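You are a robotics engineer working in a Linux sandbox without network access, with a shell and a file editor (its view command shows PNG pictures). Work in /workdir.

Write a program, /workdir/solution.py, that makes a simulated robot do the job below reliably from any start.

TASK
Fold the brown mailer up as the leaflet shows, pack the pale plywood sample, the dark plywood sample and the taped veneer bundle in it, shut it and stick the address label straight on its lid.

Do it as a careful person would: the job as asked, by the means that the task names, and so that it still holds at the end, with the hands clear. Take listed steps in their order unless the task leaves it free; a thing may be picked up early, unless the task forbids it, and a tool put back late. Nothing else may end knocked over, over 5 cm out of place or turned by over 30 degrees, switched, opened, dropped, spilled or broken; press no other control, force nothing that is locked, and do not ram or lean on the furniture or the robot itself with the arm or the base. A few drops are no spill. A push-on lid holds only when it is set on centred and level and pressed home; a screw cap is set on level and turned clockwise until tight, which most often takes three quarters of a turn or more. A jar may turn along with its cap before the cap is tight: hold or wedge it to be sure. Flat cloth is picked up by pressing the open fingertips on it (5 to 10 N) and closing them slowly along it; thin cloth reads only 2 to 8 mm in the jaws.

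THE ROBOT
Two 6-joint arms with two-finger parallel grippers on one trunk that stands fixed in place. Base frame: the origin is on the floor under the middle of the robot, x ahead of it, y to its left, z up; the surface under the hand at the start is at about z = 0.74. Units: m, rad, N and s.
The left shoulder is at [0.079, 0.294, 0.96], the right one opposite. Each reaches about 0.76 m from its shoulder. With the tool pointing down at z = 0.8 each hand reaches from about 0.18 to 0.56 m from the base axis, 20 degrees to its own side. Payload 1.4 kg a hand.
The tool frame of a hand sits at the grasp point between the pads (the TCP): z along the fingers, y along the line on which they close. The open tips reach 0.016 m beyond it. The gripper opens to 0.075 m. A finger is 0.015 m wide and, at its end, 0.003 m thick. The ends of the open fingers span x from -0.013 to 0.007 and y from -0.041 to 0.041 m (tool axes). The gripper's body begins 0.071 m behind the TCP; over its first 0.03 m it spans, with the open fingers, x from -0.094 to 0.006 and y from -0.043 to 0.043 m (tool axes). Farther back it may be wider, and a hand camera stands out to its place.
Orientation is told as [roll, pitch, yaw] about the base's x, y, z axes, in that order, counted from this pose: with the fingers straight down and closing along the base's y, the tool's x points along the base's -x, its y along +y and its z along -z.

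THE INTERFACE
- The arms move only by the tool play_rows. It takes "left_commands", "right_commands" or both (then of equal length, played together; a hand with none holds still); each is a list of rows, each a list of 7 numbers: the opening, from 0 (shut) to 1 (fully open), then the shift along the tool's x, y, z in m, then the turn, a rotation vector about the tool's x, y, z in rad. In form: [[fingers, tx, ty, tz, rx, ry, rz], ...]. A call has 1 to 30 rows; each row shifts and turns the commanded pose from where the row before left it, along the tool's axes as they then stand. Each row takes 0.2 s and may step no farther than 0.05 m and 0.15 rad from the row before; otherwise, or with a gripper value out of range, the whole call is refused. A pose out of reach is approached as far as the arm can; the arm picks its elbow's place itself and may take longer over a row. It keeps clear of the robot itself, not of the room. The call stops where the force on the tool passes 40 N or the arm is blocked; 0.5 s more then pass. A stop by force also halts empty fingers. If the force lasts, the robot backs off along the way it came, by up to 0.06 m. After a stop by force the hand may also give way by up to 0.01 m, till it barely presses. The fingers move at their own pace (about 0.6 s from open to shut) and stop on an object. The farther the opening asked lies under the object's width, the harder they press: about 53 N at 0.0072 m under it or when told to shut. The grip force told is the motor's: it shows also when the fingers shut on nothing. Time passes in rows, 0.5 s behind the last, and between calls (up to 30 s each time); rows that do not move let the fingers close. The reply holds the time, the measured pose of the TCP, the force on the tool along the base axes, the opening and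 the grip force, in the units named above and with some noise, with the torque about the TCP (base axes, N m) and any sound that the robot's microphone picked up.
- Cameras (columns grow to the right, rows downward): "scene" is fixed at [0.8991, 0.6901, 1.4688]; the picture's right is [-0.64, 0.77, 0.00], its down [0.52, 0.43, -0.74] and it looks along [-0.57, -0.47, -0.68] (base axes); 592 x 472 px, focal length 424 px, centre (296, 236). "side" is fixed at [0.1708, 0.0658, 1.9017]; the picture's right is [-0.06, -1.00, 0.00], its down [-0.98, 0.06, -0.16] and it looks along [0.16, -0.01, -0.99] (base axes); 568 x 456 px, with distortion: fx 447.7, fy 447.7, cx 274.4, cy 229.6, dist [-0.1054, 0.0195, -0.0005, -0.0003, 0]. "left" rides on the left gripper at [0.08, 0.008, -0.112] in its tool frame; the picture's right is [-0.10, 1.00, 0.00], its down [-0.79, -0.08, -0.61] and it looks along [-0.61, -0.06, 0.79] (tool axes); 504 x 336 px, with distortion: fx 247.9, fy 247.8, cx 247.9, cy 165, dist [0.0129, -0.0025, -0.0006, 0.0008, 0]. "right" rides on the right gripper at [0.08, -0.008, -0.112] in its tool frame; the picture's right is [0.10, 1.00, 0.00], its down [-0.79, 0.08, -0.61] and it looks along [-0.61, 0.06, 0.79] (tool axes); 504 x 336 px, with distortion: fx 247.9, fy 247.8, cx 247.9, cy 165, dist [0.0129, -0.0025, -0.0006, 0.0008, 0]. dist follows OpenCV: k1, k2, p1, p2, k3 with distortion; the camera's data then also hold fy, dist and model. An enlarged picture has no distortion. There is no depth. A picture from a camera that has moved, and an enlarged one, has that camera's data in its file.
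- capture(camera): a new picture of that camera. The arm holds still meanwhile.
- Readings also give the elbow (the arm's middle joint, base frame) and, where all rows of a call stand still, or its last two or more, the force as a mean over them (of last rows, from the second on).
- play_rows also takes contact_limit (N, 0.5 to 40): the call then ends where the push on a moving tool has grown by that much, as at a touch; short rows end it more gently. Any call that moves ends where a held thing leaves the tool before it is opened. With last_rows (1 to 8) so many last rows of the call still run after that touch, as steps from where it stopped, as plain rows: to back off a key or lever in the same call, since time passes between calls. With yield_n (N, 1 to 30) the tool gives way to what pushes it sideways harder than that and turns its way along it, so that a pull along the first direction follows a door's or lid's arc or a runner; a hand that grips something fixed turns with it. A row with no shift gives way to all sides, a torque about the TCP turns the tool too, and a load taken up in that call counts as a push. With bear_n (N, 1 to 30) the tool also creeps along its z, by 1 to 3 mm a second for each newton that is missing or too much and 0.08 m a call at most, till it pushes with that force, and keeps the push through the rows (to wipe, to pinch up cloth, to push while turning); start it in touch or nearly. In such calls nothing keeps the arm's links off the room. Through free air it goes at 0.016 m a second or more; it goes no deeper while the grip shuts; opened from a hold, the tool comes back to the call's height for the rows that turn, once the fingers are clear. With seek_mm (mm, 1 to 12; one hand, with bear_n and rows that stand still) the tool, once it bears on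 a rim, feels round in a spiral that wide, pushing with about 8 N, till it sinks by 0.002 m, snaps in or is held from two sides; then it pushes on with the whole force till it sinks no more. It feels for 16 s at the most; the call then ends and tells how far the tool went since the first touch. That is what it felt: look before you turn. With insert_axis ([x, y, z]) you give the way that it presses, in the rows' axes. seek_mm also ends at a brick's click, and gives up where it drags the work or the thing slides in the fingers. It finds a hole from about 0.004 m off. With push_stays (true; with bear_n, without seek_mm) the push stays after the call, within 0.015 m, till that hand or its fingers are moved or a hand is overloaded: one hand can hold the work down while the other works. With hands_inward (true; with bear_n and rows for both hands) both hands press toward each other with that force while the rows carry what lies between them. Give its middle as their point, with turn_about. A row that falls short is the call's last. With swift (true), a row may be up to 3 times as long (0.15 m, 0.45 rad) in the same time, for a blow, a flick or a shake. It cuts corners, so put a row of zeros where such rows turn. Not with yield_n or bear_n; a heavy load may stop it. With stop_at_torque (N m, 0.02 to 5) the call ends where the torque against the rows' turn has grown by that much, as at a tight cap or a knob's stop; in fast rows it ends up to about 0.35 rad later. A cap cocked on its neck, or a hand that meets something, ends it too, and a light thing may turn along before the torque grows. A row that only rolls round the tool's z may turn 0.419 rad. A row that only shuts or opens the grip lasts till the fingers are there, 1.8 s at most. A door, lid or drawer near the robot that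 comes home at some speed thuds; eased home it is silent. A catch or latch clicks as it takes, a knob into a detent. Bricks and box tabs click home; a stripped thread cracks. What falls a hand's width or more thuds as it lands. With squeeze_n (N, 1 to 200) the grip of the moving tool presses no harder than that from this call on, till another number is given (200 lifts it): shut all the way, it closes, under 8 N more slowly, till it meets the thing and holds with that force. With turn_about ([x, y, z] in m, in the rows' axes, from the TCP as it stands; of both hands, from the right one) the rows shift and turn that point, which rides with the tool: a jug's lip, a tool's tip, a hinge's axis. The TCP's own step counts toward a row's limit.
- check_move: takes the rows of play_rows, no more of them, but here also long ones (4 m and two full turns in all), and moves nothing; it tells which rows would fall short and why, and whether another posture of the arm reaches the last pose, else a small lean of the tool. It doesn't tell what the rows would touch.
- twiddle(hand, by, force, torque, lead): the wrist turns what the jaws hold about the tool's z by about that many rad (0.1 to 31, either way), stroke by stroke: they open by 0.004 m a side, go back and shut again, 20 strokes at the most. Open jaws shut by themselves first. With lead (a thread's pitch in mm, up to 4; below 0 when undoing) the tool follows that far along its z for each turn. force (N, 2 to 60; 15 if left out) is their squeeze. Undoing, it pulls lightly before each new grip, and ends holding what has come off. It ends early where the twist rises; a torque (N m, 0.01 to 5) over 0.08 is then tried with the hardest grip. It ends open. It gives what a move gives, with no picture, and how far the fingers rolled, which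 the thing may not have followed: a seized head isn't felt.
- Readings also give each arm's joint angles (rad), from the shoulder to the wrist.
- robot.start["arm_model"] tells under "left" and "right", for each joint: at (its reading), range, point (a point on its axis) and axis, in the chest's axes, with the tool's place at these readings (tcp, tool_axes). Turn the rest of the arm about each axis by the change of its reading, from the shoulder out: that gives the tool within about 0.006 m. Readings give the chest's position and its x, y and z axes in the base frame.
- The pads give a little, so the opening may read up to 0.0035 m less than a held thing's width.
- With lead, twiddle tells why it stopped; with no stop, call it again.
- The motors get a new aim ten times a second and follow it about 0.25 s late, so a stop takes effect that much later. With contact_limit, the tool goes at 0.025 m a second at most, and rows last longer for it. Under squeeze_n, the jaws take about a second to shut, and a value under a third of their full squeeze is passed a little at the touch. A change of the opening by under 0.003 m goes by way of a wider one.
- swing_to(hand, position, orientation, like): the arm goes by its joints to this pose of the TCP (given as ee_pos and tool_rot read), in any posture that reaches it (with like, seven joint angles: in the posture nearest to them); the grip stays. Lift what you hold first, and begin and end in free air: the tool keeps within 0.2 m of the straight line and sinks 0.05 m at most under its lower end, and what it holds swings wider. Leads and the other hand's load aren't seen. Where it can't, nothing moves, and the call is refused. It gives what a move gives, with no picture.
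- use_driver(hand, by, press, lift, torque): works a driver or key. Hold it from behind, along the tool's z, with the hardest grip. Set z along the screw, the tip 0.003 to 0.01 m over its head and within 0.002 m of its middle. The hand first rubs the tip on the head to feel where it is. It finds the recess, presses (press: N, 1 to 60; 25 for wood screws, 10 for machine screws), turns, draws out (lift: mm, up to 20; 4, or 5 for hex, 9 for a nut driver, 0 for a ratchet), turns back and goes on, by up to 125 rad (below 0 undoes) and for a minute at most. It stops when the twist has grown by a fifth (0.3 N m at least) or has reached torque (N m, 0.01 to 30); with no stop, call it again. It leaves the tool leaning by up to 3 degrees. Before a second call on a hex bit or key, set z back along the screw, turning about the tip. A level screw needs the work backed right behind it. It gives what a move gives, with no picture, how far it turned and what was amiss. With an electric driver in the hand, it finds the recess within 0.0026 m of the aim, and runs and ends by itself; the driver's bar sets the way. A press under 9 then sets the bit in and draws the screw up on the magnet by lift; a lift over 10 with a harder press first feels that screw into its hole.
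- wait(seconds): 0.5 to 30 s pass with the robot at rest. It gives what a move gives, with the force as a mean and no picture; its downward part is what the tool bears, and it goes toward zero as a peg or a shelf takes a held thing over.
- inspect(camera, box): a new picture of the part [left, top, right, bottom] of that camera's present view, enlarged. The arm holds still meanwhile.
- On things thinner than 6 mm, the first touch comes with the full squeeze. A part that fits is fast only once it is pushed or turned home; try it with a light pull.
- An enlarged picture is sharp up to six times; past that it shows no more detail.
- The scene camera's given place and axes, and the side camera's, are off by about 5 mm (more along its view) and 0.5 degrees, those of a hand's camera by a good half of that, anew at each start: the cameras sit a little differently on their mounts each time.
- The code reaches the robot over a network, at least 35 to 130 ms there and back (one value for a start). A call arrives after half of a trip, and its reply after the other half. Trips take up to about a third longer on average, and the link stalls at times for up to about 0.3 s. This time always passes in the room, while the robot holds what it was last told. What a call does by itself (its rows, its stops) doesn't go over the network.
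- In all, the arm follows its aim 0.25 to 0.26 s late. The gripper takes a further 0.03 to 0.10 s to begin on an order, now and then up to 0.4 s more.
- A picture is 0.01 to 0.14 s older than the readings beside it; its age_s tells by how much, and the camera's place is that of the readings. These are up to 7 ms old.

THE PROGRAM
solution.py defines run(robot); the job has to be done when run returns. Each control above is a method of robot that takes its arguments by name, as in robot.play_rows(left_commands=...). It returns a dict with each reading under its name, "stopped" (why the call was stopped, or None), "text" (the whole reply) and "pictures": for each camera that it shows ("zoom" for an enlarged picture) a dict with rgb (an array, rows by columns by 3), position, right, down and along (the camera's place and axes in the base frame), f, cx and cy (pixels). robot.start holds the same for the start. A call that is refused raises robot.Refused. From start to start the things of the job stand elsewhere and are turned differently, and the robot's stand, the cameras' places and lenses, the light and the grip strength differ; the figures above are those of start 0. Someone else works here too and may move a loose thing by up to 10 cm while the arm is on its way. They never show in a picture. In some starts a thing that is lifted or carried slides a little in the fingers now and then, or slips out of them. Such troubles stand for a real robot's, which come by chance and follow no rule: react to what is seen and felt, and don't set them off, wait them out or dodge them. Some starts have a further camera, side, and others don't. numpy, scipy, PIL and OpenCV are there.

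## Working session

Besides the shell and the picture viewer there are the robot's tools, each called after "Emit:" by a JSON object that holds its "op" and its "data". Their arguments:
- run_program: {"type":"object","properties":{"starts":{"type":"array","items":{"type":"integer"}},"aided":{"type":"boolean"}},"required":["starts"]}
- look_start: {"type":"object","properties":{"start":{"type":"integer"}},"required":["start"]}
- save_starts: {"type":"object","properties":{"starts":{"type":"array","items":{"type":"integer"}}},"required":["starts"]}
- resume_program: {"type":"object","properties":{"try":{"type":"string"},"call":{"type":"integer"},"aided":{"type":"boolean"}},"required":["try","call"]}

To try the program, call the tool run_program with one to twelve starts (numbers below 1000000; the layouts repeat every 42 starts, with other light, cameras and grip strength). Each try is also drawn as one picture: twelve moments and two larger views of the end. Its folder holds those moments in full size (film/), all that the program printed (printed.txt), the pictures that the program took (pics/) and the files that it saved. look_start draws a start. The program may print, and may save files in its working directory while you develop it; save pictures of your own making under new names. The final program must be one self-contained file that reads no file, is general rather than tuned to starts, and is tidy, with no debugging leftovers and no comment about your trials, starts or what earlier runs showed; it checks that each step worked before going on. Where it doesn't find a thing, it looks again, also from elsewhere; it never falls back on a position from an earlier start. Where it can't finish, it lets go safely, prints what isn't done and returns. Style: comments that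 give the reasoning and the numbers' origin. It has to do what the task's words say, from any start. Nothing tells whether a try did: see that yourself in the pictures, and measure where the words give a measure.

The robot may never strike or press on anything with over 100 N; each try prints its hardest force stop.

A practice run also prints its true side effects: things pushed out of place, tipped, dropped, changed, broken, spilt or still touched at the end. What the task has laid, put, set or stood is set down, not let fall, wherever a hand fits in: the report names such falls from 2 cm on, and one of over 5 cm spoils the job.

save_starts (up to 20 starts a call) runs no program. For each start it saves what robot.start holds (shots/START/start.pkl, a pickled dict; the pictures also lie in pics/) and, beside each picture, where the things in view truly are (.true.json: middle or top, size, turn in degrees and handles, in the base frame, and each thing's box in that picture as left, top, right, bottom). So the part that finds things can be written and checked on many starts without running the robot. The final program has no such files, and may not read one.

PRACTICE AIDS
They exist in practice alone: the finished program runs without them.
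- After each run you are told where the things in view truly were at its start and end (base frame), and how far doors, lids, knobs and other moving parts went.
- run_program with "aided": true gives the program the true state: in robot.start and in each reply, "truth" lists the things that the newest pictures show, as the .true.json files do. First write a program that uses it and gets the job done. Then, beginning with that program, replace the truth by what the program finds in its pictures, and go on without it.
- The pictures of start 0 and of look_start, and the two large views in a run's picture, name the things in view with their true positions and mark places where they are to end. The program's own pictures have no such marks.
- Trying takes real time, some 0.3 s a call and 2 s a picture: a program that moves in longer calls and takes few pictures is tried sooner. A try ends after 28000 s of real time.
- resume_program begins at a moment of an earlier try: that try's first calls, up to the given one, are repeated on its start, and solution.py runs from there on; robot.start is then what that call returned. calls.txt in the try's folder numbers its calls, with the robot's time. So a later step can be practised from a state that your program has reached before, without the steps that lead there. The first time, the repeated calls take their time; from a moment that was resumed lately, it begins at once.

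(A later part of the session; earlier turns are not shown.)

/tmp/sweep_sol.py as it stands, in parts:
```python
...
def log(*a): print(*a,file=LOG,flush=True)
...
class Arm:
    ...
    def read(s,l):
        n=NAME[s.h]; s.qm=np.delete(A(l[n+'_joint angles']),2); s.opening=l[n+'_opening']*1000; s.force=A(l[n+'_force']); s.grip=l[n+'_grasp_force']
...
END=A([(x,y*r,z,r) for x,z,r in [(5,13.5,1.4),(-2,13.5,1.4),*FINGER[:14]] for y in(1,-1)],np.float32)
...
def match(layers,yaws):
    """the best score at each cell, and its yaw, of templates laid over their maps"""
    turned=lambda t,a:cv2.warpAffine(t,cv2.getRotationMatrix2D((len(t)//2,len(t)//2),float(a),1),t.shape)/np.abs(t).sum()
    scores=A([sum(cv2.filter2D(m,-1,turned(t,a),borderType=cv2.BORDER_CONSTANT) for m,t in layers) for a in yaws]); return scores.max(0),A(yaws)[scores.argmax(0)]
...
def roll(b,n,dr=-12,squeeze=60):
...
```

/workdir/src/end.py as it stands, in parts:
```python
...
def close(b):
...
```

```bash
cd /workdir; for s in 283 286 288 282; do echo "== $s"; awk '/^STEP shut/{c++} c==1' runs/070_start$s/log.txt | awk '/^STEP/{d++} d<2' | grep -vE "^(cost|  there)" | cut -c1-150 | head -42; done
```

```text
== 283
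STEP shut the lid 1540.9
plan close 3.3 right [  0.   68.9 174.9] [-0.5  0.  -0.9] [55, 55, 59, 60, 54, 47, 47, 47, 47, 47, 47, 47, 47, 52, 75, 75, 75, 75, 75]
at 1549.9 R[4 104 227] d[0 0 2] F[0 0 1] o56 box[5 0 1]0/0 
close0 1551.1 R[3 90 205] d[3 -5 -3] F[-2 4 3] o60 l=6 tf=67
close0 1551.9 R[3 90 206] d[3 -5 -3] F[0 1 0] o60 
close0 1552.7 R[3 91 206] d[3 -4 -2] F[2 0 0] o60 
close1 1553.9 R[3 82 187] d[3 -1 -4] F[2 -1 2] o60 l=9 tf=89
close1 1554.7 R[3 81 187] d[3 -2 -5] F[2 -1 1] o60 
close1 1555.5 R[3 81 187] d[3 -2 -4] F[1 0 1] o60 
close2 1557.3 R[3 79 175] d[3 10 0] F[0 1 4] o54 tf=110
close2 1558.1 R[2 78 176] d[2 9 1] F[-1 3 3] o54 
close2 1558.9 R[0 75 175] d[0 6 0] F[0 1 3] o54 
close3 1560.7 R[-2 51 162] d[-2 -2 0] F[1 -1 2] o46 box[3 -28 1]-1/0 l=1 tf=59
   !! stopped in row 1 (right hand): the held thing left the tool; the commanded pose is now the measured one
anchor 1562.3 [0. 0. 0. 0. 0. 0.] [0.1 0.  0.  0.  0.  0. ] 
anchor 1563.1 [0. 0. 0. 0. 0. 0.] [-0.1  0.   0.  -0.1  0.   0. ] 
close3 1563.1 R[-3 28 162] d[0 1 0] F[1 -1 -1] o47 tf=55
   q [ 38.  34.  77.  46.  69. -32.]
close3 1564.2 R[4 46 146] d[5 -6 -16] F[-1 0 1] o47 
close3 1565.0 R[5 47 144] d[5 -6 -17] F[1 -1 0] o47 
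close4 1566.4 R[6 41 137] d[5 6 -9] F[-3 4 4] o47 l=6 tf=64
close5 1567.6 R[5 28 137] d[5 11 0] F[-3 2 4] o48 box[3 -29 2]-1/0 bw=86 l=15 tf=68
close5 1568.4 R[5 26 137] d[5 9 -1] F[-1 3 5] o48 
close5 1569.2 R[5 26 136] d[5 9 -1] F[0 1 4] o48 box[3 -29 1]-1/0 
close6 1570.5 R[5 11 132] d[5 6 4] F[1 2 5] o48 box[3 -29 1]0/0 l=27
close6 1571.4 R[4 10 132] d[4 5 5] F[1 1 9] o48 
close6 1572.2 R[4 10 132] d[4 5 4] F[2 -1 9] o48 
close7 1573.7 R[2 -1 126] d[2 3 7] F[6 -1 10] o48 box[1 -29 1]0/0 l=36 tf=66
close7 1574.6 R[0 -1 126] d[0 3 7] F[4 -3 10] o48 box[0 -29 2]0/0 
close7 1575.4 R[0 -1 126] d[0 3 8] F[5 -3 10] o48 box[0 -29 1]0/0 
close8 1576.4 R[-4 -6 120] d[-4 3 10] F[4 -2 10] o48 box[-4 -27 1]1/0 l=45
close8 1577.2 R[-4 -6 120] d[-4 4 11] F[3 -2 11] o48 box[-4 -27 2]1/0 
close8 1578.0 R[-4 -7 119] d[-4 3 10] F[2 -2 10] o49 box[-4 -27 1]1/0 
close9 1579.5 R[-5 -12 115] d[-5 3 12] F[1 -2 10] o48 l=50
close9 1580.3 R[-4 -11 115] d[-4 3 12] F[1 -1 10] o48 
close9 1581.2 R[-4 -11 115] d[-4 3 12] F[1 0 10] o48 
close10 1582.6 R[-5 -3 124] d[-5 10 23] F[2 0 12] o49 l=39 tf=63
close10 1583.4 R[-5 -3 124] d[-5 9 22] F[3 -1 11] o49 box[-4 -27 2]1/0 
close10 1584.2 R[-5 -2 125] d[-5 10 23] F[2 0 11] o49 
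close11 1585.6 R[-10 8 127] d[-10 19 25] F[5 0 14] o53 box[-9 -35 2]0/0 l=26 tf=74
close11 1586.4 R[-10 8 127] d[-10 19 25] F[3 1 14] o53 
close11 1587.2 R[-10 8 127] d[-10 19 26] F[2 0 15] o53 
== 286
STEP shut the lid 1202.7
plan close 4.5 right [  0.   71.7 183.9] [-0.6  0.1 -0.8] [54, 54, 60, 62, 55, 47, 47, 47, 47, 47, 47, 47, 47, 52, 75, 75, 75, 75, 75]
at 1211.7 R[7 106 233] d[1 0 -1] F[4 -4 -2] o54 box[0 -3 1]-1/0 
close0 1213.4 R[3 97 213] d[3 -3 -5] F[-1 2 2] o61 l=10 tf=57
close1 1215.1 R[4 86 198] d[4 -1 -3] F[-2 2 4] o61 l=21 tf=62
close2 1216.7 R[4 76 193] d[4 5 9] F[1 0 9] o55 tf=75
close2 1217.5 R[4 73 191] d[4 2 7] F[3 0 7] o55 l=24
close2 1218.2 R[3 71 191] d[3 0 7] F[1 -1 7] o55 box[-1 -3 1]-1/0 tf=78
close3 1219.9 R[-2 33 157] d[-2 -21 -12] F[1 -2 4] o47 box[-3 8 1]-2/0 l=50 tf=62
close3 1220.8 R[-1 41 159] d[-1 -13 -10] F[4 -4 2] o47 box[-3 15 1]-2/0 tf=60
close3 1221.5 R[-1 49 163] d[-1 -5 -6] F[2 -3 2] o47 box[-4 21 1]-2/0 l=48
close4 1223.1 R[-2 43 152] d[-2 12 0] F[-3 1 3] o47 box[-5 31 1]-4/0 l=57
close4 1223.9 R[-2 41 151] d[-2 10 -2] F[1 -2 1] o47 tf=56
close4 1224.7 R[2 40 147] d[2 9 -6] F[-1 1 2] o47 box[-3 32 1]-4/0 l=60
close5 1225.8 R[10 18 127] d[10 5 -16] F[-2 1 1] o47 box[2 33 1]-3/0 l=72
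close6 1227.0 R[11 8 122] d[11 8 -11] F[1 0 2] o47 l=77
close7 1228.0 R[11 -1 111] d[11 8 -12] F[-1 1 2] o47 l=82
close8 1229.0 R[11 -8 105] d[11 8 -8] F[0 -1 2] o47 l=86
close8 1229.7 R[11 -7 105] d[11 8 -8] F[2 -1 1] o47 
close8 1230.5 R[11 -7 105] d[11 8 -8] F[1 0 2] o47 
close9 1231.4 R[7 -13 101] d[7 7 -5] F[1 0 2] o47 
close10 1232.8 R[-1 -22 92] d[0 -9 -11] F[0 0 0] o47 box[2 34 1]-3/0 l=82 tf=50
close10 1233.6 R[-2 -20 94] d[-2 -9 -8] F[0 -1 0] o47 box[2 35 1]-3/0 
close10 1234.6 R[-3 -16 100] d[-3 -5 -3] F[-1 -1 -1] o47 box[1 38 1]-4/0 l=78
close11 1236.5 R[-3 -11 102] d[-3 -1 0] F[-1 -1 0] o52 box[0 43 1]-4/0 
close11 1237.2 R[-3 -11 102] d[-3 0 0] F[0 -1 0] o52 
close11 1238.0 R[-4 -11 103] d[-4 0 1] F[-2 -1 0] o52 box[0 44 1]-4/0 
close12 1239.0 R[-1 -5 104] d[-2 3 6] F[0 0 2] o74 box[0 51 1]-4/0 l=76
close12 1239.8 R[-1 -5 103] d[-1 4 5] F[-2 0 1] o74 
close12 1240.5 R[0 -7 102] d[0 2 3] F[0 1 1] o74 
close13 1241.5 R[1 -8 91] d[2 1 -1] F[-1 0 1] o74 l=82
close14 1242.5 R[1 -9 83] d[2 0 -2] F[-2 0 3] o74 l=85
close15 1243.5 R[1 -9 76] d[1 0 -1] F[0 0 2] o74 box[1 52 1]-4/0 l=88
   !! stopped in row 3 (right hand): the arm was blocked (hand on something outside); the commanded pose is now the measured one
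anchor 1245.9 [0. 0. 0. 0. 0. 0.] [0.1 0.  0.  0.  0.  0. ] 
anchor 1246.7 [0. 0. 0. 0. 0. 0.] [ 0.   0.  -0.1 -0.2 -0.1  0. ] 
press 1246.7 R[8 -53 43] d[-1 0 1] F[1 0 1] o74 box[-1 72 1]-2/0 l=53 tf=48
   q [ 52.  38. 109.  -5.  91. -28.]
press 1247.8 R[40 -33 29] d[39 -23 -47] F[0 0 1] o74 
pressed 1263.4 L[-257 -154 300] d[0 0 0] F[-1 0 -1] o75 R[40 -33 29] d[39 -23 -47] F[0 0 1] o74 
off 1267.1 R[28 -20 106] d[0 0 -3] F[0 0 -1] o74 
ANG 1273.0 q0.91 [ 509.   49. -105.] fw=88 bw=84 l=43 tf=44  err[ 3.4 -1.4  0. ] l-11 tf-4
== 288
STEP shut the lid 1146.9
plan close 5.3 right [ 35.   71.5 176.1] [-0.6  0.  -0.8] [53, 53, 60, 61, 55, 47, 47, 47, 47, 47, 47, 47, 47, 52, 75, 75, 75, 75, 75]
at 1155.5 R[39 108 231] d[-1 0 4] F[1 -1 1] o53 box[-1 -10 1]1/0 
close0 1157.4 R[37 94 202] d[2 -4 -7] F[-2 3 2] o60 l=11 tf=57
close0 1158.2 R[37 94 202] d[2 -5 -7] F[2 0 0] o60 
close0 1159.0 R[35 97 205] d[0 -2 -4] F[-3 4 2] o60 
close1 1160.9 R[37 88 193] d[2 2 0] F[0 1 4] o60 l=16 tf=66
close2 1162.6 R[38 81 187] d[3 9 11] F[1 0 6] o54 tf=85
close2 1163.4 R[38 78 184] d[3 6 8] F[0 3 7] o54 tf=88
close2 1164.2 R[37 75 183] d[2 3 7] F[2 0 6] o54 l=19
close3 1165.4 R[32 42 157] d[-3 -13 -6] F[-2 1 5] o47 l=25 tf=105
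close3 1166.2 R[34 44 155] d[-1 -11 -8] F[-1 -1 3] o47 tf=108
close3 1167.0 R[34 45 155] d[-1 -10 -9] F[0 -2 4] o47 
close4 1168.3 R[35 40 150] d[0 7 2] F[-1 1 4] o47 l=28 tf=115
close4 1169.1 R[35 39 149] d[0 6 1] F[-1 0 4] o47 
close4 1170.0 R[34 38 148] d[-1 4 1] F[-1 1 4] o47 
close5 1171.1 R[34 23 141] d[-1 6 2] F[-5 0 3] o47 l=41
close5 1171.9 R[34 21 140] d[-1 5 1] F[-2 1 4] o47 
close6 1173.1 R[34 10 130] d[-1 6 1] F[-2 0 4] o47 l=51
close7 1174.1 R[35 0 119] d[0 4 -1] F[-2 1 4] o47 l=61
close8 1175.1 R[35 -9 106] d[0 2 -4] F[-2 1 2] o47 box[0 -10 1]1/0 l=71 tf=111
close8 1175.9 R[37 -7 105] d[2 3 -6] F[-2 0 1] o47 box[3 -9 1]1/0 
close8 1176.7 R[39 -7 105] d[4 4 -6] F[-2 0 2] o47 box[4 -8 1]1/0 
close9 1177.7 R[46 -9 96] d[10 7 -8] F[-2 0 2] o47 box[12 -4 1]2/0 l=78 tf=108
close9 1178.5 R[46 -8 96] d[11 8 -8] F[-1 -1 3] o47 
close9 1179.3 R[45 -9 96] d[10 7 -8] F[2 -2 2] o47 
close10 1180.7 R[42 -15 92] d[7 -2 -10] F[1 1 0] o47 box[11 -4 1]1/0 l=82 tf=92
close10 1181.5 R[39 -15 93] d[4 -4 -10] F[-1 1 0] o47 
close10 1182.3 R[39 -15 92] d[4 -3 -10] F[1 0 0] o47 
close11 1184.2 R[36 -18 97] d[1 -7 -5] F[1 -2 0] o52 
close11 1185.0 R[37 -16 97] d[2 -5 -6] F[1 -1 0] o52 
close11 1185.8 R[36 -13 98] d[1 -3 -4] F[2 -1 0] o52 
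close12 1186.9 R[35 -6 99] d[-1 1 0] F[0 1 0] o75 
close13 1187.7 R[35 -6 93] d[0 2 1] F[0 0 1] o75 
close14 1188.7 R[33 -4 90] d[-2 5 5] F[-1 2 1] o75 
close14 1189.5 R[32 -3 90] d[-3 6 6] F[0 0 3] o75 
close14 1190.3 R[32 -4 90] d[-3 5 5] F[2 0 2] o75 
close15 1191.3 R[31 -3 87] d[-4 7 10] F[0 1 3] o75 
close15 1192.1 R[32 -5 83] d[-3 5 6] F[0 1 3] o75 l=86 tf=89
close15 1193.0 R[35 -7 78] d[0 3 2] F[2 1 2] o75 l=90 tf=87
press 1194.2 R[39 -11 69] d[6 -1 -10] F[0 0 8] o75 box[16 -7 1]1/0 l=98 tf=80
pressed 1209.8 L[-224 -145 299] d[-2 1 0] F[0 -1 -2] o75 R[39 -11 69] d[6 -1 -10] F[0 0 8] o75 
== 282
STEP shut the lid 1147.0
plan close 4.2 left [  0.   67.8 181.2] [ 0.3  0.1 -1. ] [57, 57, 59, 60, 53, 47, 47, 47, 47, 47, 47, 47, 47, 52, 75, 75, 75, 75, 75]
at 1159.0 L[-2 105 231] d[0 -1 -2] F[-1 2 1] o57 box[-2 -4 1]-1/0 
close0 1161.0 L[-2 89 212] d[-2 -6 -2] F[0 3 3] o59 l=7 tf=69
close0 1161.8 L[-1 90 213] d[-1 -5 -3] F[0 0 1] o59 
close0 1162.6 L[-1 91 213] d[-1 -4 -2] F[-1 3 3] o59 
close1 1163.9 L[-2 80 194] d[-2 -3 -5] F[-1 2 3] o59 l=10 tf=90
close1 1164.7 L[-2 79 194] d[-2 -3 -4] F[-1 2 3] o59 
close2 1166.5 L[-3 77 182] d[-3 9 1] F[-1 1 4] o52 tf=110
close2 1167.4 L[-3 77 183] d[-3 9 1] F[0 3 4] o52 
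close2 1168.2 L[-2 73 181] d[-2 6 0] F[-1 1 3] o52 
close3 1169.4 L[0 46 164] d[0 -5 -1] F[-1 2 2] o47 l=21
close3 1170.3 L[-1 46 163] d[-1 -5 -2] F[0 2 4] o47 
close3 1171.1 L[-1 45 163] d[-1 -6 -3] F[-1 0 3] o47 
close4 1172.6 L[-1 33 149] d[-1 2 0] F[0 2 5] o47 l=31 tf=116
close5 1173.9 L[0 16 140] d[0 2 0] F[-1 2 4] o47 l=44
close6 1175.1 L[-1 4 129] d[-1 2 0] F[0 2 2] o47 l=54
close7 1176.1 L[0 -5 119] d[0 2 -2] F[0 1 2] o48 box[-2 -4 2]-1/0 l=62
close8 1177.2 L[-1 -12 108] d[-1 1 -2] F[2 0 2] o48 box[-2 -4 1]-1/0 l=70 tf=114
close9 1178.2 L[-1 -18 101] d[-1 0 -2] F[0 1 3] o48 box[-3 -5 1]-1/0 l=74
   !! stopped in row 4 (left hand): the held thing left the tool; the commanded pose is now the measured one
anchor 1180.9 [0. 0. 0. 0. 0. 0.] [0. 0. 0. 0. 0. 0.] 
anchor 1181.7 [0. 0. 0. 0. 0. 0.] [0. 0. 0. 0. 0. 0.] 
close10 1181.7 L[1 -36 83] d[0 0 0] F[0 0 -1] o47 box[-2 0 1]0/0 l=79 tf=92
   q [-12.  12.  74.  86.  90.   0.]
close10 1182.8 L[1 -17 97] d[0 -4 -4] F[0 0 2] o47 
close11 1184.7 L[2 -17 94] d[2 -7 -7] F[0 -1 2] o53 box[-1 -1 1]0/0 l=81
close11 1185.5 L[2 -17 95] d[2 -6 -6] F[1 -1 0] o53 
close11 1186.4 L[1 -18 94] d[1 -6 -6] F[0 0 0] o52 
close12 1187.6 L[-1 -13 91] d[1 -5 -6] F[0 2 1] o75 box[-1 -2 1]0/0 
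close12 1188.5 L[0 -13 91] d[0 -4 -6] F[-1 0 3] o75 
close12 1189.3 L[0 -14 90] d[0 -4 -6] F[0 1 0] o75 
close13 1190.1 L[0 -11 89] d[0 -2 -1] F[-1 0 2] o75 box[-1 -1 1]0/0 
close14 1191.1 L[0 -6 85] d[0 3 2] F[1 -1 2] o75 l=85 tf=90
close15 1192.2 L[0 -4 79] d[0 6 4] F[0 -1 3] o75 l=89 tf=88
close15 1193.0 L[0 -4 79] d[0 6 4] F[-1 0 3] o75 
close15 1193.9 L[0 -5 79] d[0 6 4] F[0 0 4] o75 
press 1195.1 L[-4 -16 66] d[-5 -11 -12] F[1 0 9] o75 box[-6 -11 1]-1/0 l=98 tf=80
pressed 1210.7 L[-4 -16 66] d[-5 -11 -12] F[1 0 9] o75 R[461 40 298] d[0 0 0] F[0 1 0] o75 
off 1213.8 L[-12 -20 116] d[0 0 1] F[1 -2 -1] o75 
ANG 1222.9 q0.91 [395.  96. -99.] fw=87 bw=83 l=99 tf=80  err[ 3.8 -2.9  0.7] 
```

```bash
cd /workdir; cat > /tmp/cl.py <<'E'
import glob,re
for d in sorted(glob.glob('runs/069_*')+glob.glob('runs/070_*')):
    L=open(d+'/log.txt').read().split('\n'); st={}; o=''; step=''; last=None; first=True
    for l in L:
        if l.startswith('STEP'): step=l.split()[1]+l.split()[3]
        if l.startswith('ANG'):
            if step=='foldtuck': o+=f" seen l{(re.findall(r' l=(-?\d+)',l) or [0])[0]} tf{re.findall(r' tf=(-?\d+)',l)[0]} true l{st.get('l',0)} tf{st['tf']} |"
            if step=='shutlid' and first: o+=f" {last}"; first=False; o+=' END'+str(re.findall(r' (l|tf)=(-?\d+)',l))
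            continue
        for k,v in re.findall(r' (\w+)=(-?\d+)',l): st[k]=int(v)
        if step=='foldtuck' and l.startswith('plan twist'): o+=' '+l.split()[4][0]+re.findall(r"'tf': (\d+)",l)[0]
        if step=='foldtuck' and l.startswith('top'): o+=f" top l{st.get('l',0)} tf{st['tf']}"
        m=re.match(r'close(\d+) .*d\[(.*?)\].* o(\d+)',l)
        if m and first:
            i=int(m[1]); 
            if last and i!=li and li<5: o+=' '+last
            li=i; last=f"{st.get('l',0)}/{st['tf']}({','.join(m[2].split()[1:])})"
    if o: print(d[-3:],o)
E
python3 /tmp/cl.py
```

```text
254  r95 top l2 tf87 seen l0 tf48 true l1 tf48 | 10/61(-4,-5) 15/79(-3,-4) 15/98(4,3) 21/115(-7,-10) 31/115(2,-5) 91/87(2,0) END[('l', '99'), ('tf', '114')]
267  r95 top l2 tf89 seen l0 tf50 true l2 tf51 | 8/63(-3,-4) 14/82(-4,-5) 14/107(6,-1) 17/115(-4,-2) 32/115(0,-2) 92/86(0,-1) END[('l', '95'), ('tf', '80')]
269  r95 top l0 tf89 seen l0 tf51 true l0 tf52 | 8/63(-4,-3) 13/83(-3,-3) 13/106(5,-1) 21/115(-5,-3) 33/115(1,-2) 85/92(4,9) END[('l', '99'), ('tf', '77')]
271  r88 top l2 tf79 seen l0 tf46 true l2 tf46 | 10/63(-5,-2) 12/86(-2,-4) 10/107(7,2) 22/112(-6,-4) 32/115(1,2) 91/87(3,2) END[('l', '94'), ('tf', '87')]
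272  l88 top l0 tf83 seen l0 tf47 true l0 tf48 | 10/61(-3,-4) 14/81(-3,-4) 14/104(4,0) 24/114(-6,-7) 28/114(4,0) 94/85(-1,-2) END[('l', '95'), ('tf', '98')]
273  l95 top l1 tf90 seen l0 tf52 true l1 tf53 | 7/64(-2,-3) 12/87(-3,-4) 12/106(6,1) 26/115(-11,-10) 32/115(1,-1) 88/89(3,3) END[('l', '98'), ('tf', '78')]
274  l95 top l1 tf89 seen l0 tf52 true l1 tf51 | 7/62(1,-2) 14/83(-3,-2) 14/106(4,-1) 16/115(-2,-3) 35/115(-1,-6) 90/88(1,1) END[('l', '96'), ('tf', '92')]
275  r95 top l2 tf91 seen l0 tf50 true l-1 tf55 | 8/65(-4,-5) 14/84(-4,-6) 10/105(7,0) 16/115(-3,-2) 32/115(-1,-1) 66/91(15,32) END[('l', '27'), ('tf', '91')]
276  r95 top l2 tf88 seen l0 tf47 true l2 tf51 | 9/64(-3,-5) 13/86(-3,-6) 11/104(6,1) 29/109(-12,-11) 37/113(5,-5) 86/91(7,6) END[('l', '95'), ('tf', '97')]
279  r95 top l0 tf90 seen l0 tf52 true l1 tf52 | 8/65(-3,-3) 12/87(-4,-5) 12/110(5,-2) 16/115(-3,-2) 32/115(-1,0) 92/86(-2,-2) END[('l', '94'), ('tf', '94')]
282  r95 top l0 tf89 seen l0 tf50 true l3 tf52 | 7/69(-4,-2) 10/90(-3,-4) 10/110(6,0) 21/110(-6,-3) 31/116(2,0) 89/88(6,4) END[('l', '99'), ('tf', '80')]
283  r95 top l2 tf90 seen l0 tf49 true l2 tf52 | 6/67(-4,-2) 9/89(-2,-4) 9/110(6,0) 1/55(-6,-17) 6/64(6,-9) 53/74(20,29) END[('l', '23'), ('tf', '45')]
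284  r95 top l0 tf89 seen l0 tf50 true l1 tf51 | 9/63(-4,-3) 13/84(-3,-6) 13/105(7,1) 17/110(-1,0) 30/112(2,1) 90/88(2,2) END[('l', '99'), ('tf', '80')]
286  r88 top l1 tf82 seen l2 tf45 true l1 tf48 | 10/57(-3,-5) 21/62(-1,-3) 24/78(0,7) 48/60(-5,-6) 60/56(9,-6) 88/50(0,-1) END[('l', '43'), ('tf', '44')]
287  r88 top l2 tf82 seen l0 tf47 true l2 tf48 | 11/57(-2,-3) 15/79(-4,-3) 15/104(4,1) 25/113(-10,-12) 29/115(4,2) 90/88(3,1) END[('l', '99'), ('tf', '80')]
288  r88 top l1 tf82 seen l0 tf45 true l1 tf48 | 11/57(-2,-4) 16/66(2,0) 19/88(3,7) 25/108(-10,-9) 28/115(4,1) 90/87(3,2) END[('l', '99'), ('tf', '80')]
289  l95 top l2 tf88 seen l0 tf49 true l1 tf49 | 9/65(-3,-5) 14/84(-4,-6) 12/103(6,2) 18/111(-3,-3) 29/115(3,1) 86/91(5,6) END[('l', '95'), ('tf', '80')]
```

```bash
which gcc cc g++ clang tcc rustc; python3 -c "import numba" ; python3 -c "import mujoco"; python3 --version; python3 -c "import black"; python3 -c "import yapf"; python3 -c "import autopep8"; cd /workdir; for s in 280; do awk '/^STEP raise the front/{c++} c==1' runs/070_start$s/log.txt | awk '/^STEP/{d++} d<2' | grep -vE "^(cost|  there)" | cut -c1-150 | tail -22; done; tools/brief.sh 070 280
```

```text
Python 3.13.15
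ANG 219.2 q0.96 [401. 135. -68.] fw=26  err[ 6.3 -0.1 -0.4] 
plan fw 8.3 right 68 hold [44.  44.   4.5] [ 0.3 -0.3 -0.9] 72
hold 241.5 L[45 44 9] d[1 0 4] F[0 1 22] o72 box[-2 -6 1]0/0 
in 242.9 R[67 -142 7] d[1 -3 -1] F[0 -1 2] 
in 246.9 R[70 -119 10] d[1 -2 0] F[0 0 2] 
in 247.8 R[66 -115 22] d[0 -3 0] F[-2 1 2] fw=29
fw30r57x0 248.8 R[68 -110 29] d[0 -3 1] F[0 -4 -3] fw=37
fw40r55x0 249.7 R[68 -102 38] d[0 -2 2] F[1 -6 -1] fw=48
fw51r54x0 250.7 R[68 -89 47] d[0 2 5] F[-1 -5 -2] fw=63
fw67r53x-1 251.6 R[68 -82 46] d[0 -6 -2] F[1 -5 0] fw=68
fw71r49x0 252.4 R[68 -76 48] d[0 -4 0] F[0 -5 2] fw=76
fw78r49x0 253.1 R[69 -71 44] d[1 -4 -4] F[0 -7 1] fw=82
fw84r44x1 253.9 R[70 -64 46] d[2 -1 -2] F[-1 -6 2] fw=91
fw94r45x1 254.7 R[71 -54 46] d[3 1 -3] F[0 -6 3] fw=105
fw106r45x1 255.7 R[73 -38 47] d[5 6 1] F[0 -4 3] fw=122
fw123r51x-1 256.6 R[73 -37 32] d[5 -7 -10] F[1 -5 4] fw=135
fw136r39x-1 257.7 R[64 -39 26] d[-4 -11 -2] F[1 -6 7] fw=137 rfe=-4
fw139r33x0 258.5 R[65 -48 18] d[-5 -15 -7] F[0 -5 7] 
fw141r22x0 259.4 R[69 -62 4] d[1 -19 -15] F[0 -5 6] box[-2 -6 2]0/0 fw=83 rfe=-0
top 269.9 L[45 44 9] d[1 0 4] F[0 1 23] o72 R[69 -62 4] d[1 -19 -15] F[0 -5 6] box[-2 -6 1]0/0 
out 272.5 R[68 -82 53] d[-1 -2 1] F[1 1 0] fw=74
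ANG 285.4 q0.95 [402. 135. -68.] fw=74  err[ 6.6  0.5 -0.3] 
== 070_start280
 cal9/10 cal10/10 [444,195,-92]  | WALL: fw=3 fw26 | WALL: fw=17 haul [401,135,-68]  fw=8 fw74 | EARS: lbe=0 lbe80 | EARS: rbe=4 rbe84 | WALL: lbe=12 bw43 | EARS: rfe=0 rfe89 | EARS: lfe=1 lfe85 | SIDES: low=inf carry [426,141,-102]  row=0 [425,152,-102] row25
SIDES: low=1 [427,143,-101] low25 | IN: row=3 !slip !slip !slip !slip !slip !slip riw75 row50 rwt27
IN: row=1 RETRY the fingers are caught on the side wall [429,147,-100] riw82 rwt15
IN: carry [430,111,-76]  row=3 RETRY the fingers are caught on the side wall lfe72
IN: carry [432,75,-69]  row=3 RETRY the fingers are caught on the side wall rwt24 FAIL roll the sides in [1, 1, 1, 1, 1, 1, 1, 1, 1, 4] 105which: no gcc in (/usr/local/sbin:/usr/local/bin:/usr/sbin:/usr/bin:/sbin:/bin)
which: no cc in (/usr/local/sbin:/usr/local/bin:/usr/sbin:/usr/bin:/sbin:/bin)
which: no g++ in (/usr/local/sbin:/usr/local/bin:/usr/sbin:/usr/bin:/sbin:/bin)
which: no clang in (/usr/local/sbin:/usr/local/bin:/usr/sbin:/usr/bin:/sbin:/bin)
which: no tcc in (/usr/local/sbin:/usr/local/bin:/usr/sbin:/usr/bin:/sbin:/bin)
which: no rustc in (/usr/local/sbin:/usr/local/bin:/usr/sbin:/usr/bin:/sbin:/bin)
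Traceback (most recent call last):
  File "<string>", line 1, in <module>
    import numba
ModuleNotFoundError: No module named 'numba'
Traceback (most recent call last):
  File "<string>", line 1, in <module>
    import black
ModuleNotFoundError: No module named 'black'
Traceback (most recent call last):
  File "<string>", line 1, in <module>
    import yapf
ModuleNotFoundError: No module named 'yapf'
Traceback (most recent call last):
  File "<string>", line 1, in <module>
    import autopep8
ModuleNotFoundError: No module named 'autopep8'
```

```bash
cd /workdir; awk '/^STEP roll/{c++} c==1||c==2' runs/070_start280/log.txt | grep -vE "^(cost|  there|anchor|   q)" | cut -c1-140 | sed 's/; the commanded.*//' | head -75
```

```text
STEP roll the sides in 674.3
plan roll r 3.0 right [ 97.5 -12.   80. ] [ 0.   0.3 -0.9] [ 0.  -0.9 -0.3] hold lbe/-132,98/-50/-1
grab 690.0 L[-106 67 49] d[0 -2 0] F[0 -3 1] o2 box[2 -6 2]0/0 fw=74 lbe=80
erect 691.6 L[-104 55 50] d[0 0 1] F[0 2 11] o2 bw=57 lbe=82
erect 693.3 L[-103 42 45] d[0 0 0] F[-1 1 12] o2 bw=74 lbe=85
erect 694.8 L[-102 30 38] d[-1 0 -1] F[-1 -1 10] o2 box[2 -7 1]0/0 bw=90 lbe=87
handle 695.8 L[-102 28 36] d[-1 -1 -2] F[1 0 10] o2 
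roll-4 698.9 R[190 -9 79] d[-4 3 7] F[0 -1 -3] box[2 -7 2]0/0 riw=4 row=40 rwt=4
roll-3 700.8 R[154 -13 104] d[1 -1 -1] F[1 0 -2] row=62
roll-2 702.4 R[116 -13 115] d[1 -2 -2] F[2 -1 1] box[1 -8 2]0/0 row=82
roll-1 703.6 R[92 -13 117] d[-1 -1 2] F[3 -2 2] o32 box[1 -8 2]-1/0 rfe=91 riw=8 row=90 rwt=9
roll0 704.9 R[81 -12 100] d[-2 0 5] F[2 -2 4] o50 box[1 -8 1]-1/0 rbe=90 riw=13 rwt=24
roll1 705.9 R[74 -12 85] d[-2 0 3] F[0 -1 2] o56 rfe=96 rwt=49
roll2 706.8 R[73 -12 72] d[-1 0 2] F[0 0 4] o45 riw=28 rwt=59
roll3 707.8 R[78 -12 62] d[3 0 -1] F[0 0 6] o37 rfe=91 riw=72 row=88 rwt=44
roll4 708.9 R[80 -11 58] d[4 1 4] F[2 -1 9] o32 riw=84 rwt=41
roll4 709.7 R[79 -13 58] d[3 -1 4] F[1 -1 9] o32 riw=86
roll4 710.4 R[77 -11 56] d[1 1 3] F[-1 1 9] o32 riw=88
roll5 711.8 R[79 -11 52] d[0 1 8] F[1 -1 8] o27 riw=100 rwt=34
   !! stopped in row 1 (right hand): the held thing left the tool
roll5 714.8 R[90 -7 44] d[0 0 0] F[1 0 0] o31 box[0 -3 4]-1/2 riw=104 rwt=32
roll5 717.9 R[79 -9 45] d[1 3 1] F[-5 3 7] o28 box[2 -7 1]0/0 riw=109
roll6 719.6 R[80 -9 42] d[0 2 16] F[0 -2 11] o26 rwt=36
roll6 720.3 R[80 -8 41] d[1 4 16] F[-2 -1 13] o26 
   !! stopped in row 1 (right hand): the held thing left the tool
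roll6 723.3 R[91 -7 38] d[0 0 0] F[1 0 0] o26 box[0 -3 4]-1/2 riw=111
   !! stopped in row 3 (right hand): the held thing left the tool
 726.2 L[-100 32 39] d[0 0 0] F[0 1 1] o2 box[0 -4 3]-1/2 rwt=41
   !! stopped in row 3 (right hand): the held thing left the tool
roll6 729.9 R[92 -8 35] d[0 0 0] F[-1 0 0] o26 box[0 -4 4]-2/2 
   !! stopped in row 3 (right hand): the held thing left the tool
 732.5 L[-100 33 40] d[0 0 0] F[0 0 -1] o2 box[1 -4 4]-2/3 rwt=43 tilt=3
roll6 735.0 R[84 -10 19] d[3 0 -6] F[-4 1 6] o26 box[2 -8 1]-1/0 riw=115 rwt=48 tilt=0
   !! stopped in row 2 (right hand): the held thing left the tool
roll7 738.0 R[95 -10 17] d[0 0 1] F[-1 0 3] o18 box[0 -5 3]-1/1 riw=118 rwt=51
roll7 740.1 R[94 -10 16] d[6 1 -6] F[-5 2 0] o18 box[1 -7 2]0/0 riw=123 row=90 rwt=54
roll8 741.4 R[96 -10 13] d[4 2 -8] F[-5 2 0] o13 rwt=56
roll8 742.1 R[97 -10 13] d[4 2 -9] F[-7 2 0] o13 box[1 -8 2]0/0 
roll8 742.9 R[97 -11 13] d[4 1 -8] F[-4 1 -2] o13 box[1 -8 2]-1/0 rwt=58
shut 745.2 L[-100 29 37] d[0 -1 0] F[0 0 9] o2 R[94 -12 13] d[1 2 -7] F[-2 1 -1] o8 box[2 -8 2]0/0 
SHUT 0 [90.4, 58.7, 120.9] 90.0 74.1 8.5
slide 749.4 R[94 -11 12] d[0 0 -3] F[1 -1 9] o9 box[2 -7 1]0/0 riw=119 rwt=60
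SLID 0 [90.4, 60.4, 119.2] 90.0 74.1 8.9
slide 753.9 R[93 -13 11] d[-1 -1 -3] F[0 -2 17] o9 
SLID 0 [90.4, 60.9, 118.7] 90.0 74.1 8.8
slide 758.8 R[93 -13 11] d[0 -1 -4] F[0 -2 14] o8 
SLID 0 [90.4, 61.1, 118.6] 90.0 74.1 8.4
OPEN 0 [89.8, 53.8, 114.9] 90.0 74.1 24.0
up 762.6 R[91 -12 81] d[2 1 -2] F[-1 -1 -1] o24 box[4 -6 3]1/1 rbe=88 rfe=87 riw=73 row=59 rwt=34
press 769.1 R[94 -14 73] d[-4 -2 7] F[-1 0 19] box[4 -6 1]1/0 rfe=95 riw=78 row=54
PRESSED 0 [64.6, 35.2, 78.4] 90.0 74.1 0.2
ease 777.4 L[-101 55 50] d[2 -2 0] F[0 -3 2] o2 rbe=84 rfe=89 riw=71 row=52
ROLLED 0 [50.8, 33.1, 69.7] 90.0 74.1 0.2
   fit bw 3 [0.4]
   fit tf 3 [2.]
   fit lbe 2 [0.7]
   fit bw 4 [0.7]
   fit bw 3 [0.8]
   fit bw 3 [0.9]
ANG 788.1 q0.92 [ 428.  141. -100.] fw=73 bw=47 rfe=89 rbe=84 row=50 rwt=27 riw=75 lfe=84 lbe=80 low=24  err[7.5 0.  0.1] rwt-6 riw+5 lbe-4
STEP roll the sides in 788.1
plan roll r 1.7 right [ 97.5 -12.   80. ] [ 0.   0.3 -0.9] [ 0.  -0.9 -0.3] hold lbe/-132,98/-50/-1
grab 804.5 L[-104 61 48] d[1 -2 -2] F[0 -1 1] o2 box[1 -6 2]0/0 bw=46 lbe=80
erect 806.0 L[-104 51 48] d[0 0 -1] F[-1 2 5] o2 lbe=82
erect 807.6 L[-103 40 43] d[0 1 -2] F[-1 3 6] o2 box[1 -6 1]0/0 lbe=85
erect 809.1 L[-101 29 36] d[0 -1 -3] F[-1 1 7] o2 box[1 -7 1]1/0 lbe=87
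handle 810.1 L[-101 28 35] d[0 -1 -3] F[-1 1 10] o2 
roll1 812.6 R[76 -11 109] d[-2 1 1] F[3 -1 1] o75 rbe=89 row=76
roll2 813.9 R[63 -11 108] d[1 1 -1] F[5 -2 2] o75 box[1 -8 1]0/0 rfe=93 row=90
roll3 815.2 R[50 -15 89] d[-3 -3 3] F[1 0 1] o69 box[-3 -13 2]-3/0 lbe=91
roll4 816.6 R[55 -14 62] d[-1 -2 5] F[1 -2 6] o57 box[-3 -14 1]-3/0 rfe=98 riw=90 row=85 rwt=18
roll5 817.7 R[54 -9 57] d[-6 3 15] F[4 -3 9] o56 box[-2 -9 1]0/0 rfe=106 riw=94 row=90 rwt=13
roll5 818.5 R[53 -9 57] d[-6 3 15] F[3 -1 11] o56 
roll5 819.2 R[54 -9 56] d[-6 3 15] F[2 -2 11] o56 
roll6 820.9 R[60 -3 53] d[-12 9 25] F[1 -2 15] o52 box[-2 -5 1]2/0 lbe=88 rbe=92 riw=97
```

```bash
cd /workdir; cat > /tmp/ro.py <<'E'
import glob,re
for d in sorted(glob.glob('runs/068_*')+glob.glob('runs/069_*')+glob.glob('runs/070_*')):
    L=open(d+'/log.txt').read().split('\n'); st={}; o=''; on=False; n=0
    for l in L:
        if l.startswith('STEP'): on=l.startswith('STEP roll'); n+=on
        if l.startswith('ANG'): continue
        for k,v in re.findall(r' (\w+)=(-?\d+)',l): st[k]=int(v)
        if on and l.startswith('plan roll'): s=l.split()[2]; o+=f" | {s} fw{st['fw']} bw{st['bw']} fe{st[s+'fe']} be{st[s+'be']}"
        if on and l.startswith('ROLLED'): o+=' ok' if l.split()[1]!='0' else ' FAIL'
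        if on and l.startswith('RETRY'): o+=' RETRY'
    print(d[-3:],o)
E
python3 /tmp/ro.py
```

```text
252  | r fw88 bw40 fe86 be84 ok | l fw85 bw84 fe85 be86 ok
253  | r fw88 bw42 fe86 be90 ok | l fw86 bw84 fe84 be84 ok
256  | r fw88 bw40 fe84 be87 ok | l fw84 bw88 fe86 be88 ok
257  | r fw89 bw40 fe82 be84 ok | l fw87 bw90 fe82 be87 ok
258  | l fw88 bw42 fe87 be85 ok | r fw85 bw89 fe86 be88 ok
259  | l fw89 bw41 fe90 be91 ok | r fw86 bw84 fe85 be84 ok
260  | r fw88 bw42 fe86 be88 ok | l fw86 bw90 fe84 be88 ok
262  | l fw88 bw40 fe86 be92 ok | r fw85 bw88 fe84 be87 ok
263  | r fw88 bw42 fe88 be90 FAIL | r fw85 bw91 fe88 be90 ok | l fw85 bw84 fe85 be82 ok
264  | l fw88 bw42 fe86 be85 ok | r fw88 bw84 fe85 be83 ok
265  | l fw84 bw40 fe86 be90 ok | r fw84 bw84 fe89 be82 ok
266  | l fw89 bw42 fe86 be84 ok | r fw86 bw84 fe83 be87 ok
254  | l fw87 bw42 fe86 be86 ok | r fw87 bw84 fe83 be86 ok
261 
267  | r fw88 bw42 fe86 be88 ok | l fw85 bw90 fe85 be88 ok
268 
269  | l fw82 bw40 fe87 be88 ok | r fw82 bw89 fe86 be87 ok
271  | l fw88 bw42 fe83 be87 ok | r fw84 bw84 fe84 be88 FAIL | r fw87 bw84 fe84 be88 FAIL | r fw87 bw84 fe85 be86 ok
272  | r fw88 bw40 fe86 be88 ok | l fw86 bw84 fe90 be85 ok
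273  | r fw88 bw41 fe86 be90 ok | l fw85 bw84 fe87 be85 ok
274  | r fw88 bw42 fe84 be88 ok | l fw88 bw84 fe82 be88 ok
275  | l fw88 bw42 fe86 be84 ok | r fw88 bw89 fe83 be87 ok
276  | l fw88 bw42 fe86 be90 ok | r fw85 bw84 fe88 be88 ok
279  | l fw89 bw42 fe85 be92 ok | r fw86 bw85 fe82 be82 ok
277 
278 
280  | r fw87 bw39 fe89 be83 FAIL | r fw74 bw90 fe89 be84 RETRY | r fw72 bw44 fe88 be82 RETRY | r fw72 bw44 fe89 be83 RETRY
281 
282  | r fw83 bw40 fe85 be86 ok | l fw83 bw90 fe83 be88 ok
283  | l fw88 bw42 fe86 be90 ok | r fw86 bw90 fe84 be88 FAIL | r fw86 bw84 fe90 be88 ok
284  | l fw84 bw42 fe89 be88 ok | r fw84 bw84 fe85 be83 ok
285 
286  | r fw88 bw40 fe85 be86 ok | l fw86 bw90 fe86 be87 ok
287  | l fw88 bw42 fe86 be87 ok | r fw86 bw84 fe84 be84 ok
288  | l fw88 bw42 fe88 be90 ok | r fw86 bw84 fe84 be86 ok
289  | r fw88 bw42 fe87 be88 ok | l fw85 bw84 fe85 be83 ok
```

```bash
cd /workdir; cat > /tmp/ro2.py <<'E'
import glob,re,sys
for d in sorted(glob.glob('runs/068_*')+glob.glob('runs/069_*')+glob.glob('runs/070_*')):
    L=open(d+'/log.txt').read().split('\n'); st={}; o=''; on=False; seq={}
    for l in L:
        if l.startswith('STEP'): on=l.startswith('STEP roll')
        if l.startswith('ANG'): continue
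        for k,v in re.findall(r' (\w+)=(-?\d+)',l): st[k]=int(v)
        if on and l.startswith('plan roll'): s=l.split()[2]; v=re.findall(r'\[(.*?)\]',l); o=f"{d[-3:]} {s}{l.split()[4][0]} y{float(v[0].split()[1]):.0f} z{v[1].split()[1]}"; seq={}; sl=0
        if on and 'left the tool' in l: sl+=1
        m=re.match(r'roll(-?\d+) .*? d\[(.*?)\]',l)
        if on and m: dx,_,dz=map(int,m[2].split()); seq[int(m[1])]=f"{st.get(s+'wt',0)}/{st.get(s+'iw',0)}"+(f"({dx*(1 if s=='r' else -1)},{dz})" if int(m[1]) in(1,2,3) else '')+(f"f{st[s+'fe']}" if int(m[1]) in(2,) else '')
        if on and (l.startswith('ROLLED') or l.startswith('RETRY')): print(o,' '.join(v for k,v in seq.items() if 0<k<7 or k==8),'ok' if l.split()[1] in'12' else 'FAIL',sl or'')
E
python3 /tmp/ro2.py
```

```text
252 rr y-12 z0.5 52/13(-1,2) 91/13(5,-5)f88 91/22(3,0) 97/40 97/51 97/64 97/64 ok 
252 ll y0 z0.3 46/13(-1,5) 88/13(5,-3)f89 77/36(4,0) 86/49 88/56 88/78 83/84 ok 1
253 rr y-12 z0.5 50/13(-2,3) 93/11(6,-6)f89 93/16(3,0) 85/47 98/50 98/63 98/63 ok 1
253 ll y-12 z0.3 49/13(-1,3) 87/13(4,-4)f89 80/31(3,1) 89/54 89/63 89/78 85/81 ok 
256 rr y-12 z0.3 46/13(-1,3) 88/13(4,-3)f90 88/16(0,3) 84/44 96/65 96/65 96/68 ok 1
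256 ll y-12 z0.3 55/13(-1,0) 88/13(3,-4)f89 84/29(4,0) 88/46 88/57 88/78 84/82 ok 
257 rr y-12 z0.5 51/13(-1,3) 89/13(5,-5)f88 89/22(5,0) 96/34 96/48 96/64 96/64 ok 
257 ll y0 z0.3 51/13(-2,3) 87/13(4,-3)f89 80/33(3,0) 89/55 89/68 89/78 86/80 ok 
258 ll y-12 z0.5 52/13(-1,2) 92/9(5,-6)f90 98/16(4,-2) 98/29 98/47 98/63 98/63 ok 
258 rr y0 z0.3 52/13(0,1) 88/13(5,-4)f90 84/33(3,-1) 88/53 88/62 88/78 83/83 ok 
259 ll y-12 z0.5 56/13(-1,0) 94/13(6,-6)f90 94/16(5,0) 98/28 98/43 98/63 98/63 ok 
259 rr y0 z0.3 46/13(0,4) 87/13(4,-3)f90 83/25(2,1) 88/56 88/65 88/78 81/87 ok 
260 rr y-12 z0.5 50/12(0,3) 91/9(4,-5)f88 98/14(4,-1) 98/27 98/41 98/63 98/63 ok 
260 ll y0 z0.3 53/13(-1,2) 87/13(5,-4)f89 84/29(3,0) 88/57 88/66 88/78 79/91 ok 
262 ll y-12 z0.5 56/13(-2,0) 92/10(5,-5)f89 98/16(6,-3) 98/29 98/46 98/63 98/63 ok 
262 rr y0 z0.3 50/13(-2,2) 88/13(5,-3)f89 89/31(3,-4) 89/46 89/57 89/76 86/80 ok 1
263 rr y-12 z0.5 47/14(0,3) 78/11(4,0)f88 78/24(4,4) 93/33 93/48 93/68 93/68 FAIL 
263 rr y-12 z0.5 49/59(1,3) 49/59(0,1)f88 49/59(-1,4) 44/73 24/95 73/102 70/107 ok 3
263 ll y0 z0.3 51/13(0,2) 89/13(5,-4)f89 83/28(3,1) 92/42 92/54 92/73 88/77 ok 
264 ll y-12 z0.5 57/13(-1,0) 93/13(6,-6)f89 90/19(4,1) 87/43 98/48 98/63 98/63 ok 2
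264 rr y0 z0.3 50/13(-2,3) 87/13(4,-3)f90 77/33(2,2) 83/59 88/74 86/80 83/84 ok 1
265 ll y-22 z0.5 55/13(0,0) 80/13(2,-1)f88 90/17(3,1) 98/31 98/50 98/62 98/62 ok 
265 rr y0 z0.3 51/13(-2,2) 88/13(6,-4)f89 88/24(2,-2) 90/49 90/60 90/73 90/73 ok 1
266 ll y-12 z0.5 50/13(-1,1) 92/11(5,-5)f88 92/14(4,1) 92/34 98/46 98/64 98/64 ok 
266 rr y0 z0.3 49/13(-1,3) 87/10(5,-2)f89 84/21(1,1) 88/40 88/61 88/78 83/84 ok 1
254 ll y-12 z0.5 52/12(-1,2) 94/10(6,-6)f89 98/15(4,-2) 98/29 98/46 98/63 98/63 ok 
254 rr y-22 z0.2 50/13(0,1) 88/13(5,-4)f89 85/21(2,1) 89/49 89/59 89/77 85/81 ok 
267 rr y-12 z0.3 55/13(-1,1) 89/13(6,-4)f89 84/26(4,0) 96/62 96/65 96/65 96/68 ok 
267 ll y-22 z0.3 56/13(-1,0) 87/13(4,-4)f89 81/36(6,-1) 87/47 87/55 87/78 81/87 ok 
269 ll y-12 z0.5 54/13(-2,1) 68/19(0,1)f90 79/38(4,-3) 92/43 92/58 92/69 92/69 ok 
269 rr y0 z0.3 50/13(-2,3) 87/13(4,-3)f89 76/42(3,0) 86/70 86/76 86/82 77/92 ok 
271 ll y-12 z0.5 46/13(-1,2) 86/13(3,-4)f90 86/24(1,2) 90/47 90/62 90/73 90/77 ok 
271 rr y0 z0.3 51/13(-1,3) 87/13(5,-4)f90 76/39(4,0) 85/45 88/59 88/79 80/88 FAIL 1
271 rr y-12 z0.3 50/65(-1,1)f88 50/65(1,-2) 50/65 22/99 71/103 71/107 FAIL 
271 rr y-12 z0.3 48/66(-2,1)f88 48/66(1,-2) 48/66 21/100 70/105 70/110 ok 
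272 rr y-12 z0.5 50/13(1,2) 91/10(6,-6)f88 98/16(6,-2) 98/26 98/47 98/63 98/63 ok 
272 ll y-12 z0.3 55/13(-2,1) 87/13(4,-4)f90 85/28(3,0) 89/44 89/66 89/76 86/83 ok 
273 rr y-12 z0.5 57/14(-2,0) 94/14(6,-9)f89 98/20(6,-5) 98/29 98/42 98/64 98/64 ok 
273 ll y0 z0.3 55/13(-1,1) 88/13(5,-3)f90 80/32(4,1) 82/57 90/67 90/76 87/81 ok 1
274 rr y-12 z0.5 51/13(-1,3) 88/9(4,-5)f89 98/15(6,-1) 98/25 98/47 98/63 98/63 ok 
274 ll y0 z0.3 53/13(-1,1) 87/13(4,-4)f89 84/26(4,-1) 88/54 88/65 88/79 77/93 ok 
275 ll y-12 z0.5 58/13(-3,-1) 92/10(3,-7)f89 98/15(5,-2) 98/23 98/42 98/63 98/63 ok 
275 rr y0 z0.3 49/13(-1,3) 87/13(5,-3)f89 82/26(2,2) 88/53 88/64 88/79 78/91 ok 
276 ll y-12 z0.5 52/13(-1,1) 90/13(6,-4)f88 87/24(4,2) 87/42 98/48 98/63 98/63 ok 1
276 rr y-12 z0.3 52/13(-1,2) 87/13(5,-3)f90 78/38(4,0) 90/59 90/59 90/76 86/81 ok 
279 ll y-12 z0.5 61/13(0,-1) 92/11(5,-6)f89 96/17(6,-2) 96/31 96/44 96/63 96/63 ok 
279 rr y0 z0.3 51/13(-2,2) 91/13(5,-6)f89 91/20(3,0) 95/50 95/58 95/68 95/68 ok 
280 rr y-12 z0.3 49/13(-2,3) 59/28(-1,2)f96 44/72(3,-1) 41/88 32/109 48/115 58/123 FAIL 6
280 rr y-12 z0.3 34/71(-2,1) 34/71(1,-1)f93 34/71(-3,3) 18/90 13/94 13/97 FAIL 
280 rr y-12 z0.5  FAIL 
280 rr y-12 z0.5  FAIL 
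282 rr y-12 z0.3 51/13(-1,3) 85/13(3,-3)f90 76/38(3,0) 95/52 98/56 98/64 96/66 ok 
282 ll y-22 z0.3 58/13(-1,0) 87/13(4,-4)f89 78/40(6,-2) 87/51 87/55 87/77 84/82 ok 
283 ll y-12 z0.5 54/13(-1,1) 95/10(6,-7)f89 98/14(6,-1) 98/22 98/44 98/64 98/64 ok 
283 rr y0 z0.3 50/13(-2,2) 87/13(4,-5)f90 79/36(4,0) 79/66 86/76 84/82 75/97 FAIL 2
283 rr y0 z0.3 74/106(0,-1) 74/106 74/106 76/103 76/103 ok 
284 ll y-12 z0.5 57/13(-2,0) 92/10(4,-6)f89 92/17(4,0) 98/32 98/47 98/64 96/66 ok 
284 rr y0 z0.3 50/13(-2,3) 87/13(4,-4)f89 70/48(4,-1) 81/70 90/74 90/77 85/80 ok 
286 rr y0 z0.5 51/13(-3,3) 92/11(6,-4)f90 92/16(2,0) 98/54 98/54 98/63 98/63 ok 
286 ll y-12 z0.5 59/13(-1,-1) 81/13(4,-3)f89 88/22(5,0) 92/40 92/56 92/71 92/71 ok 
287 ll y-12 z0.5 53/13(-1,2) 92/9(5,-7)f89 98/18(7,-3) 98/29 98/45 98/64 98/66 ok 
287 rr y-12 z0.3 49/13(-2,4) 87/13(5,-4)f89 77/39(3,0) 86/66 84/66 87/78 82/85 ok 
288 ll y-12 z0.5 51/13(-2,3) 94/11(6,-6)f90 92/16(3,1) 98/46 98/52 98/64 98/64 ok 1
288 rr y-12 z0.3 56/11(-2,0) 86/13(3,-4)f89 75/39(3,1) 90/67 90/73 88/77 82/85 ok 
289 rr y-12 z0.5 52/13(0,2) 91/11(5,-5)f90 94/15(6,0) 98/28 98/42 98/64 98/64 ok 
289 ll y-12 z0.3 50/13(-1,3) 87/13(3,-4)f89 84/22(2,1) 88/59 88/70 88/78 85/83 ok 
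```

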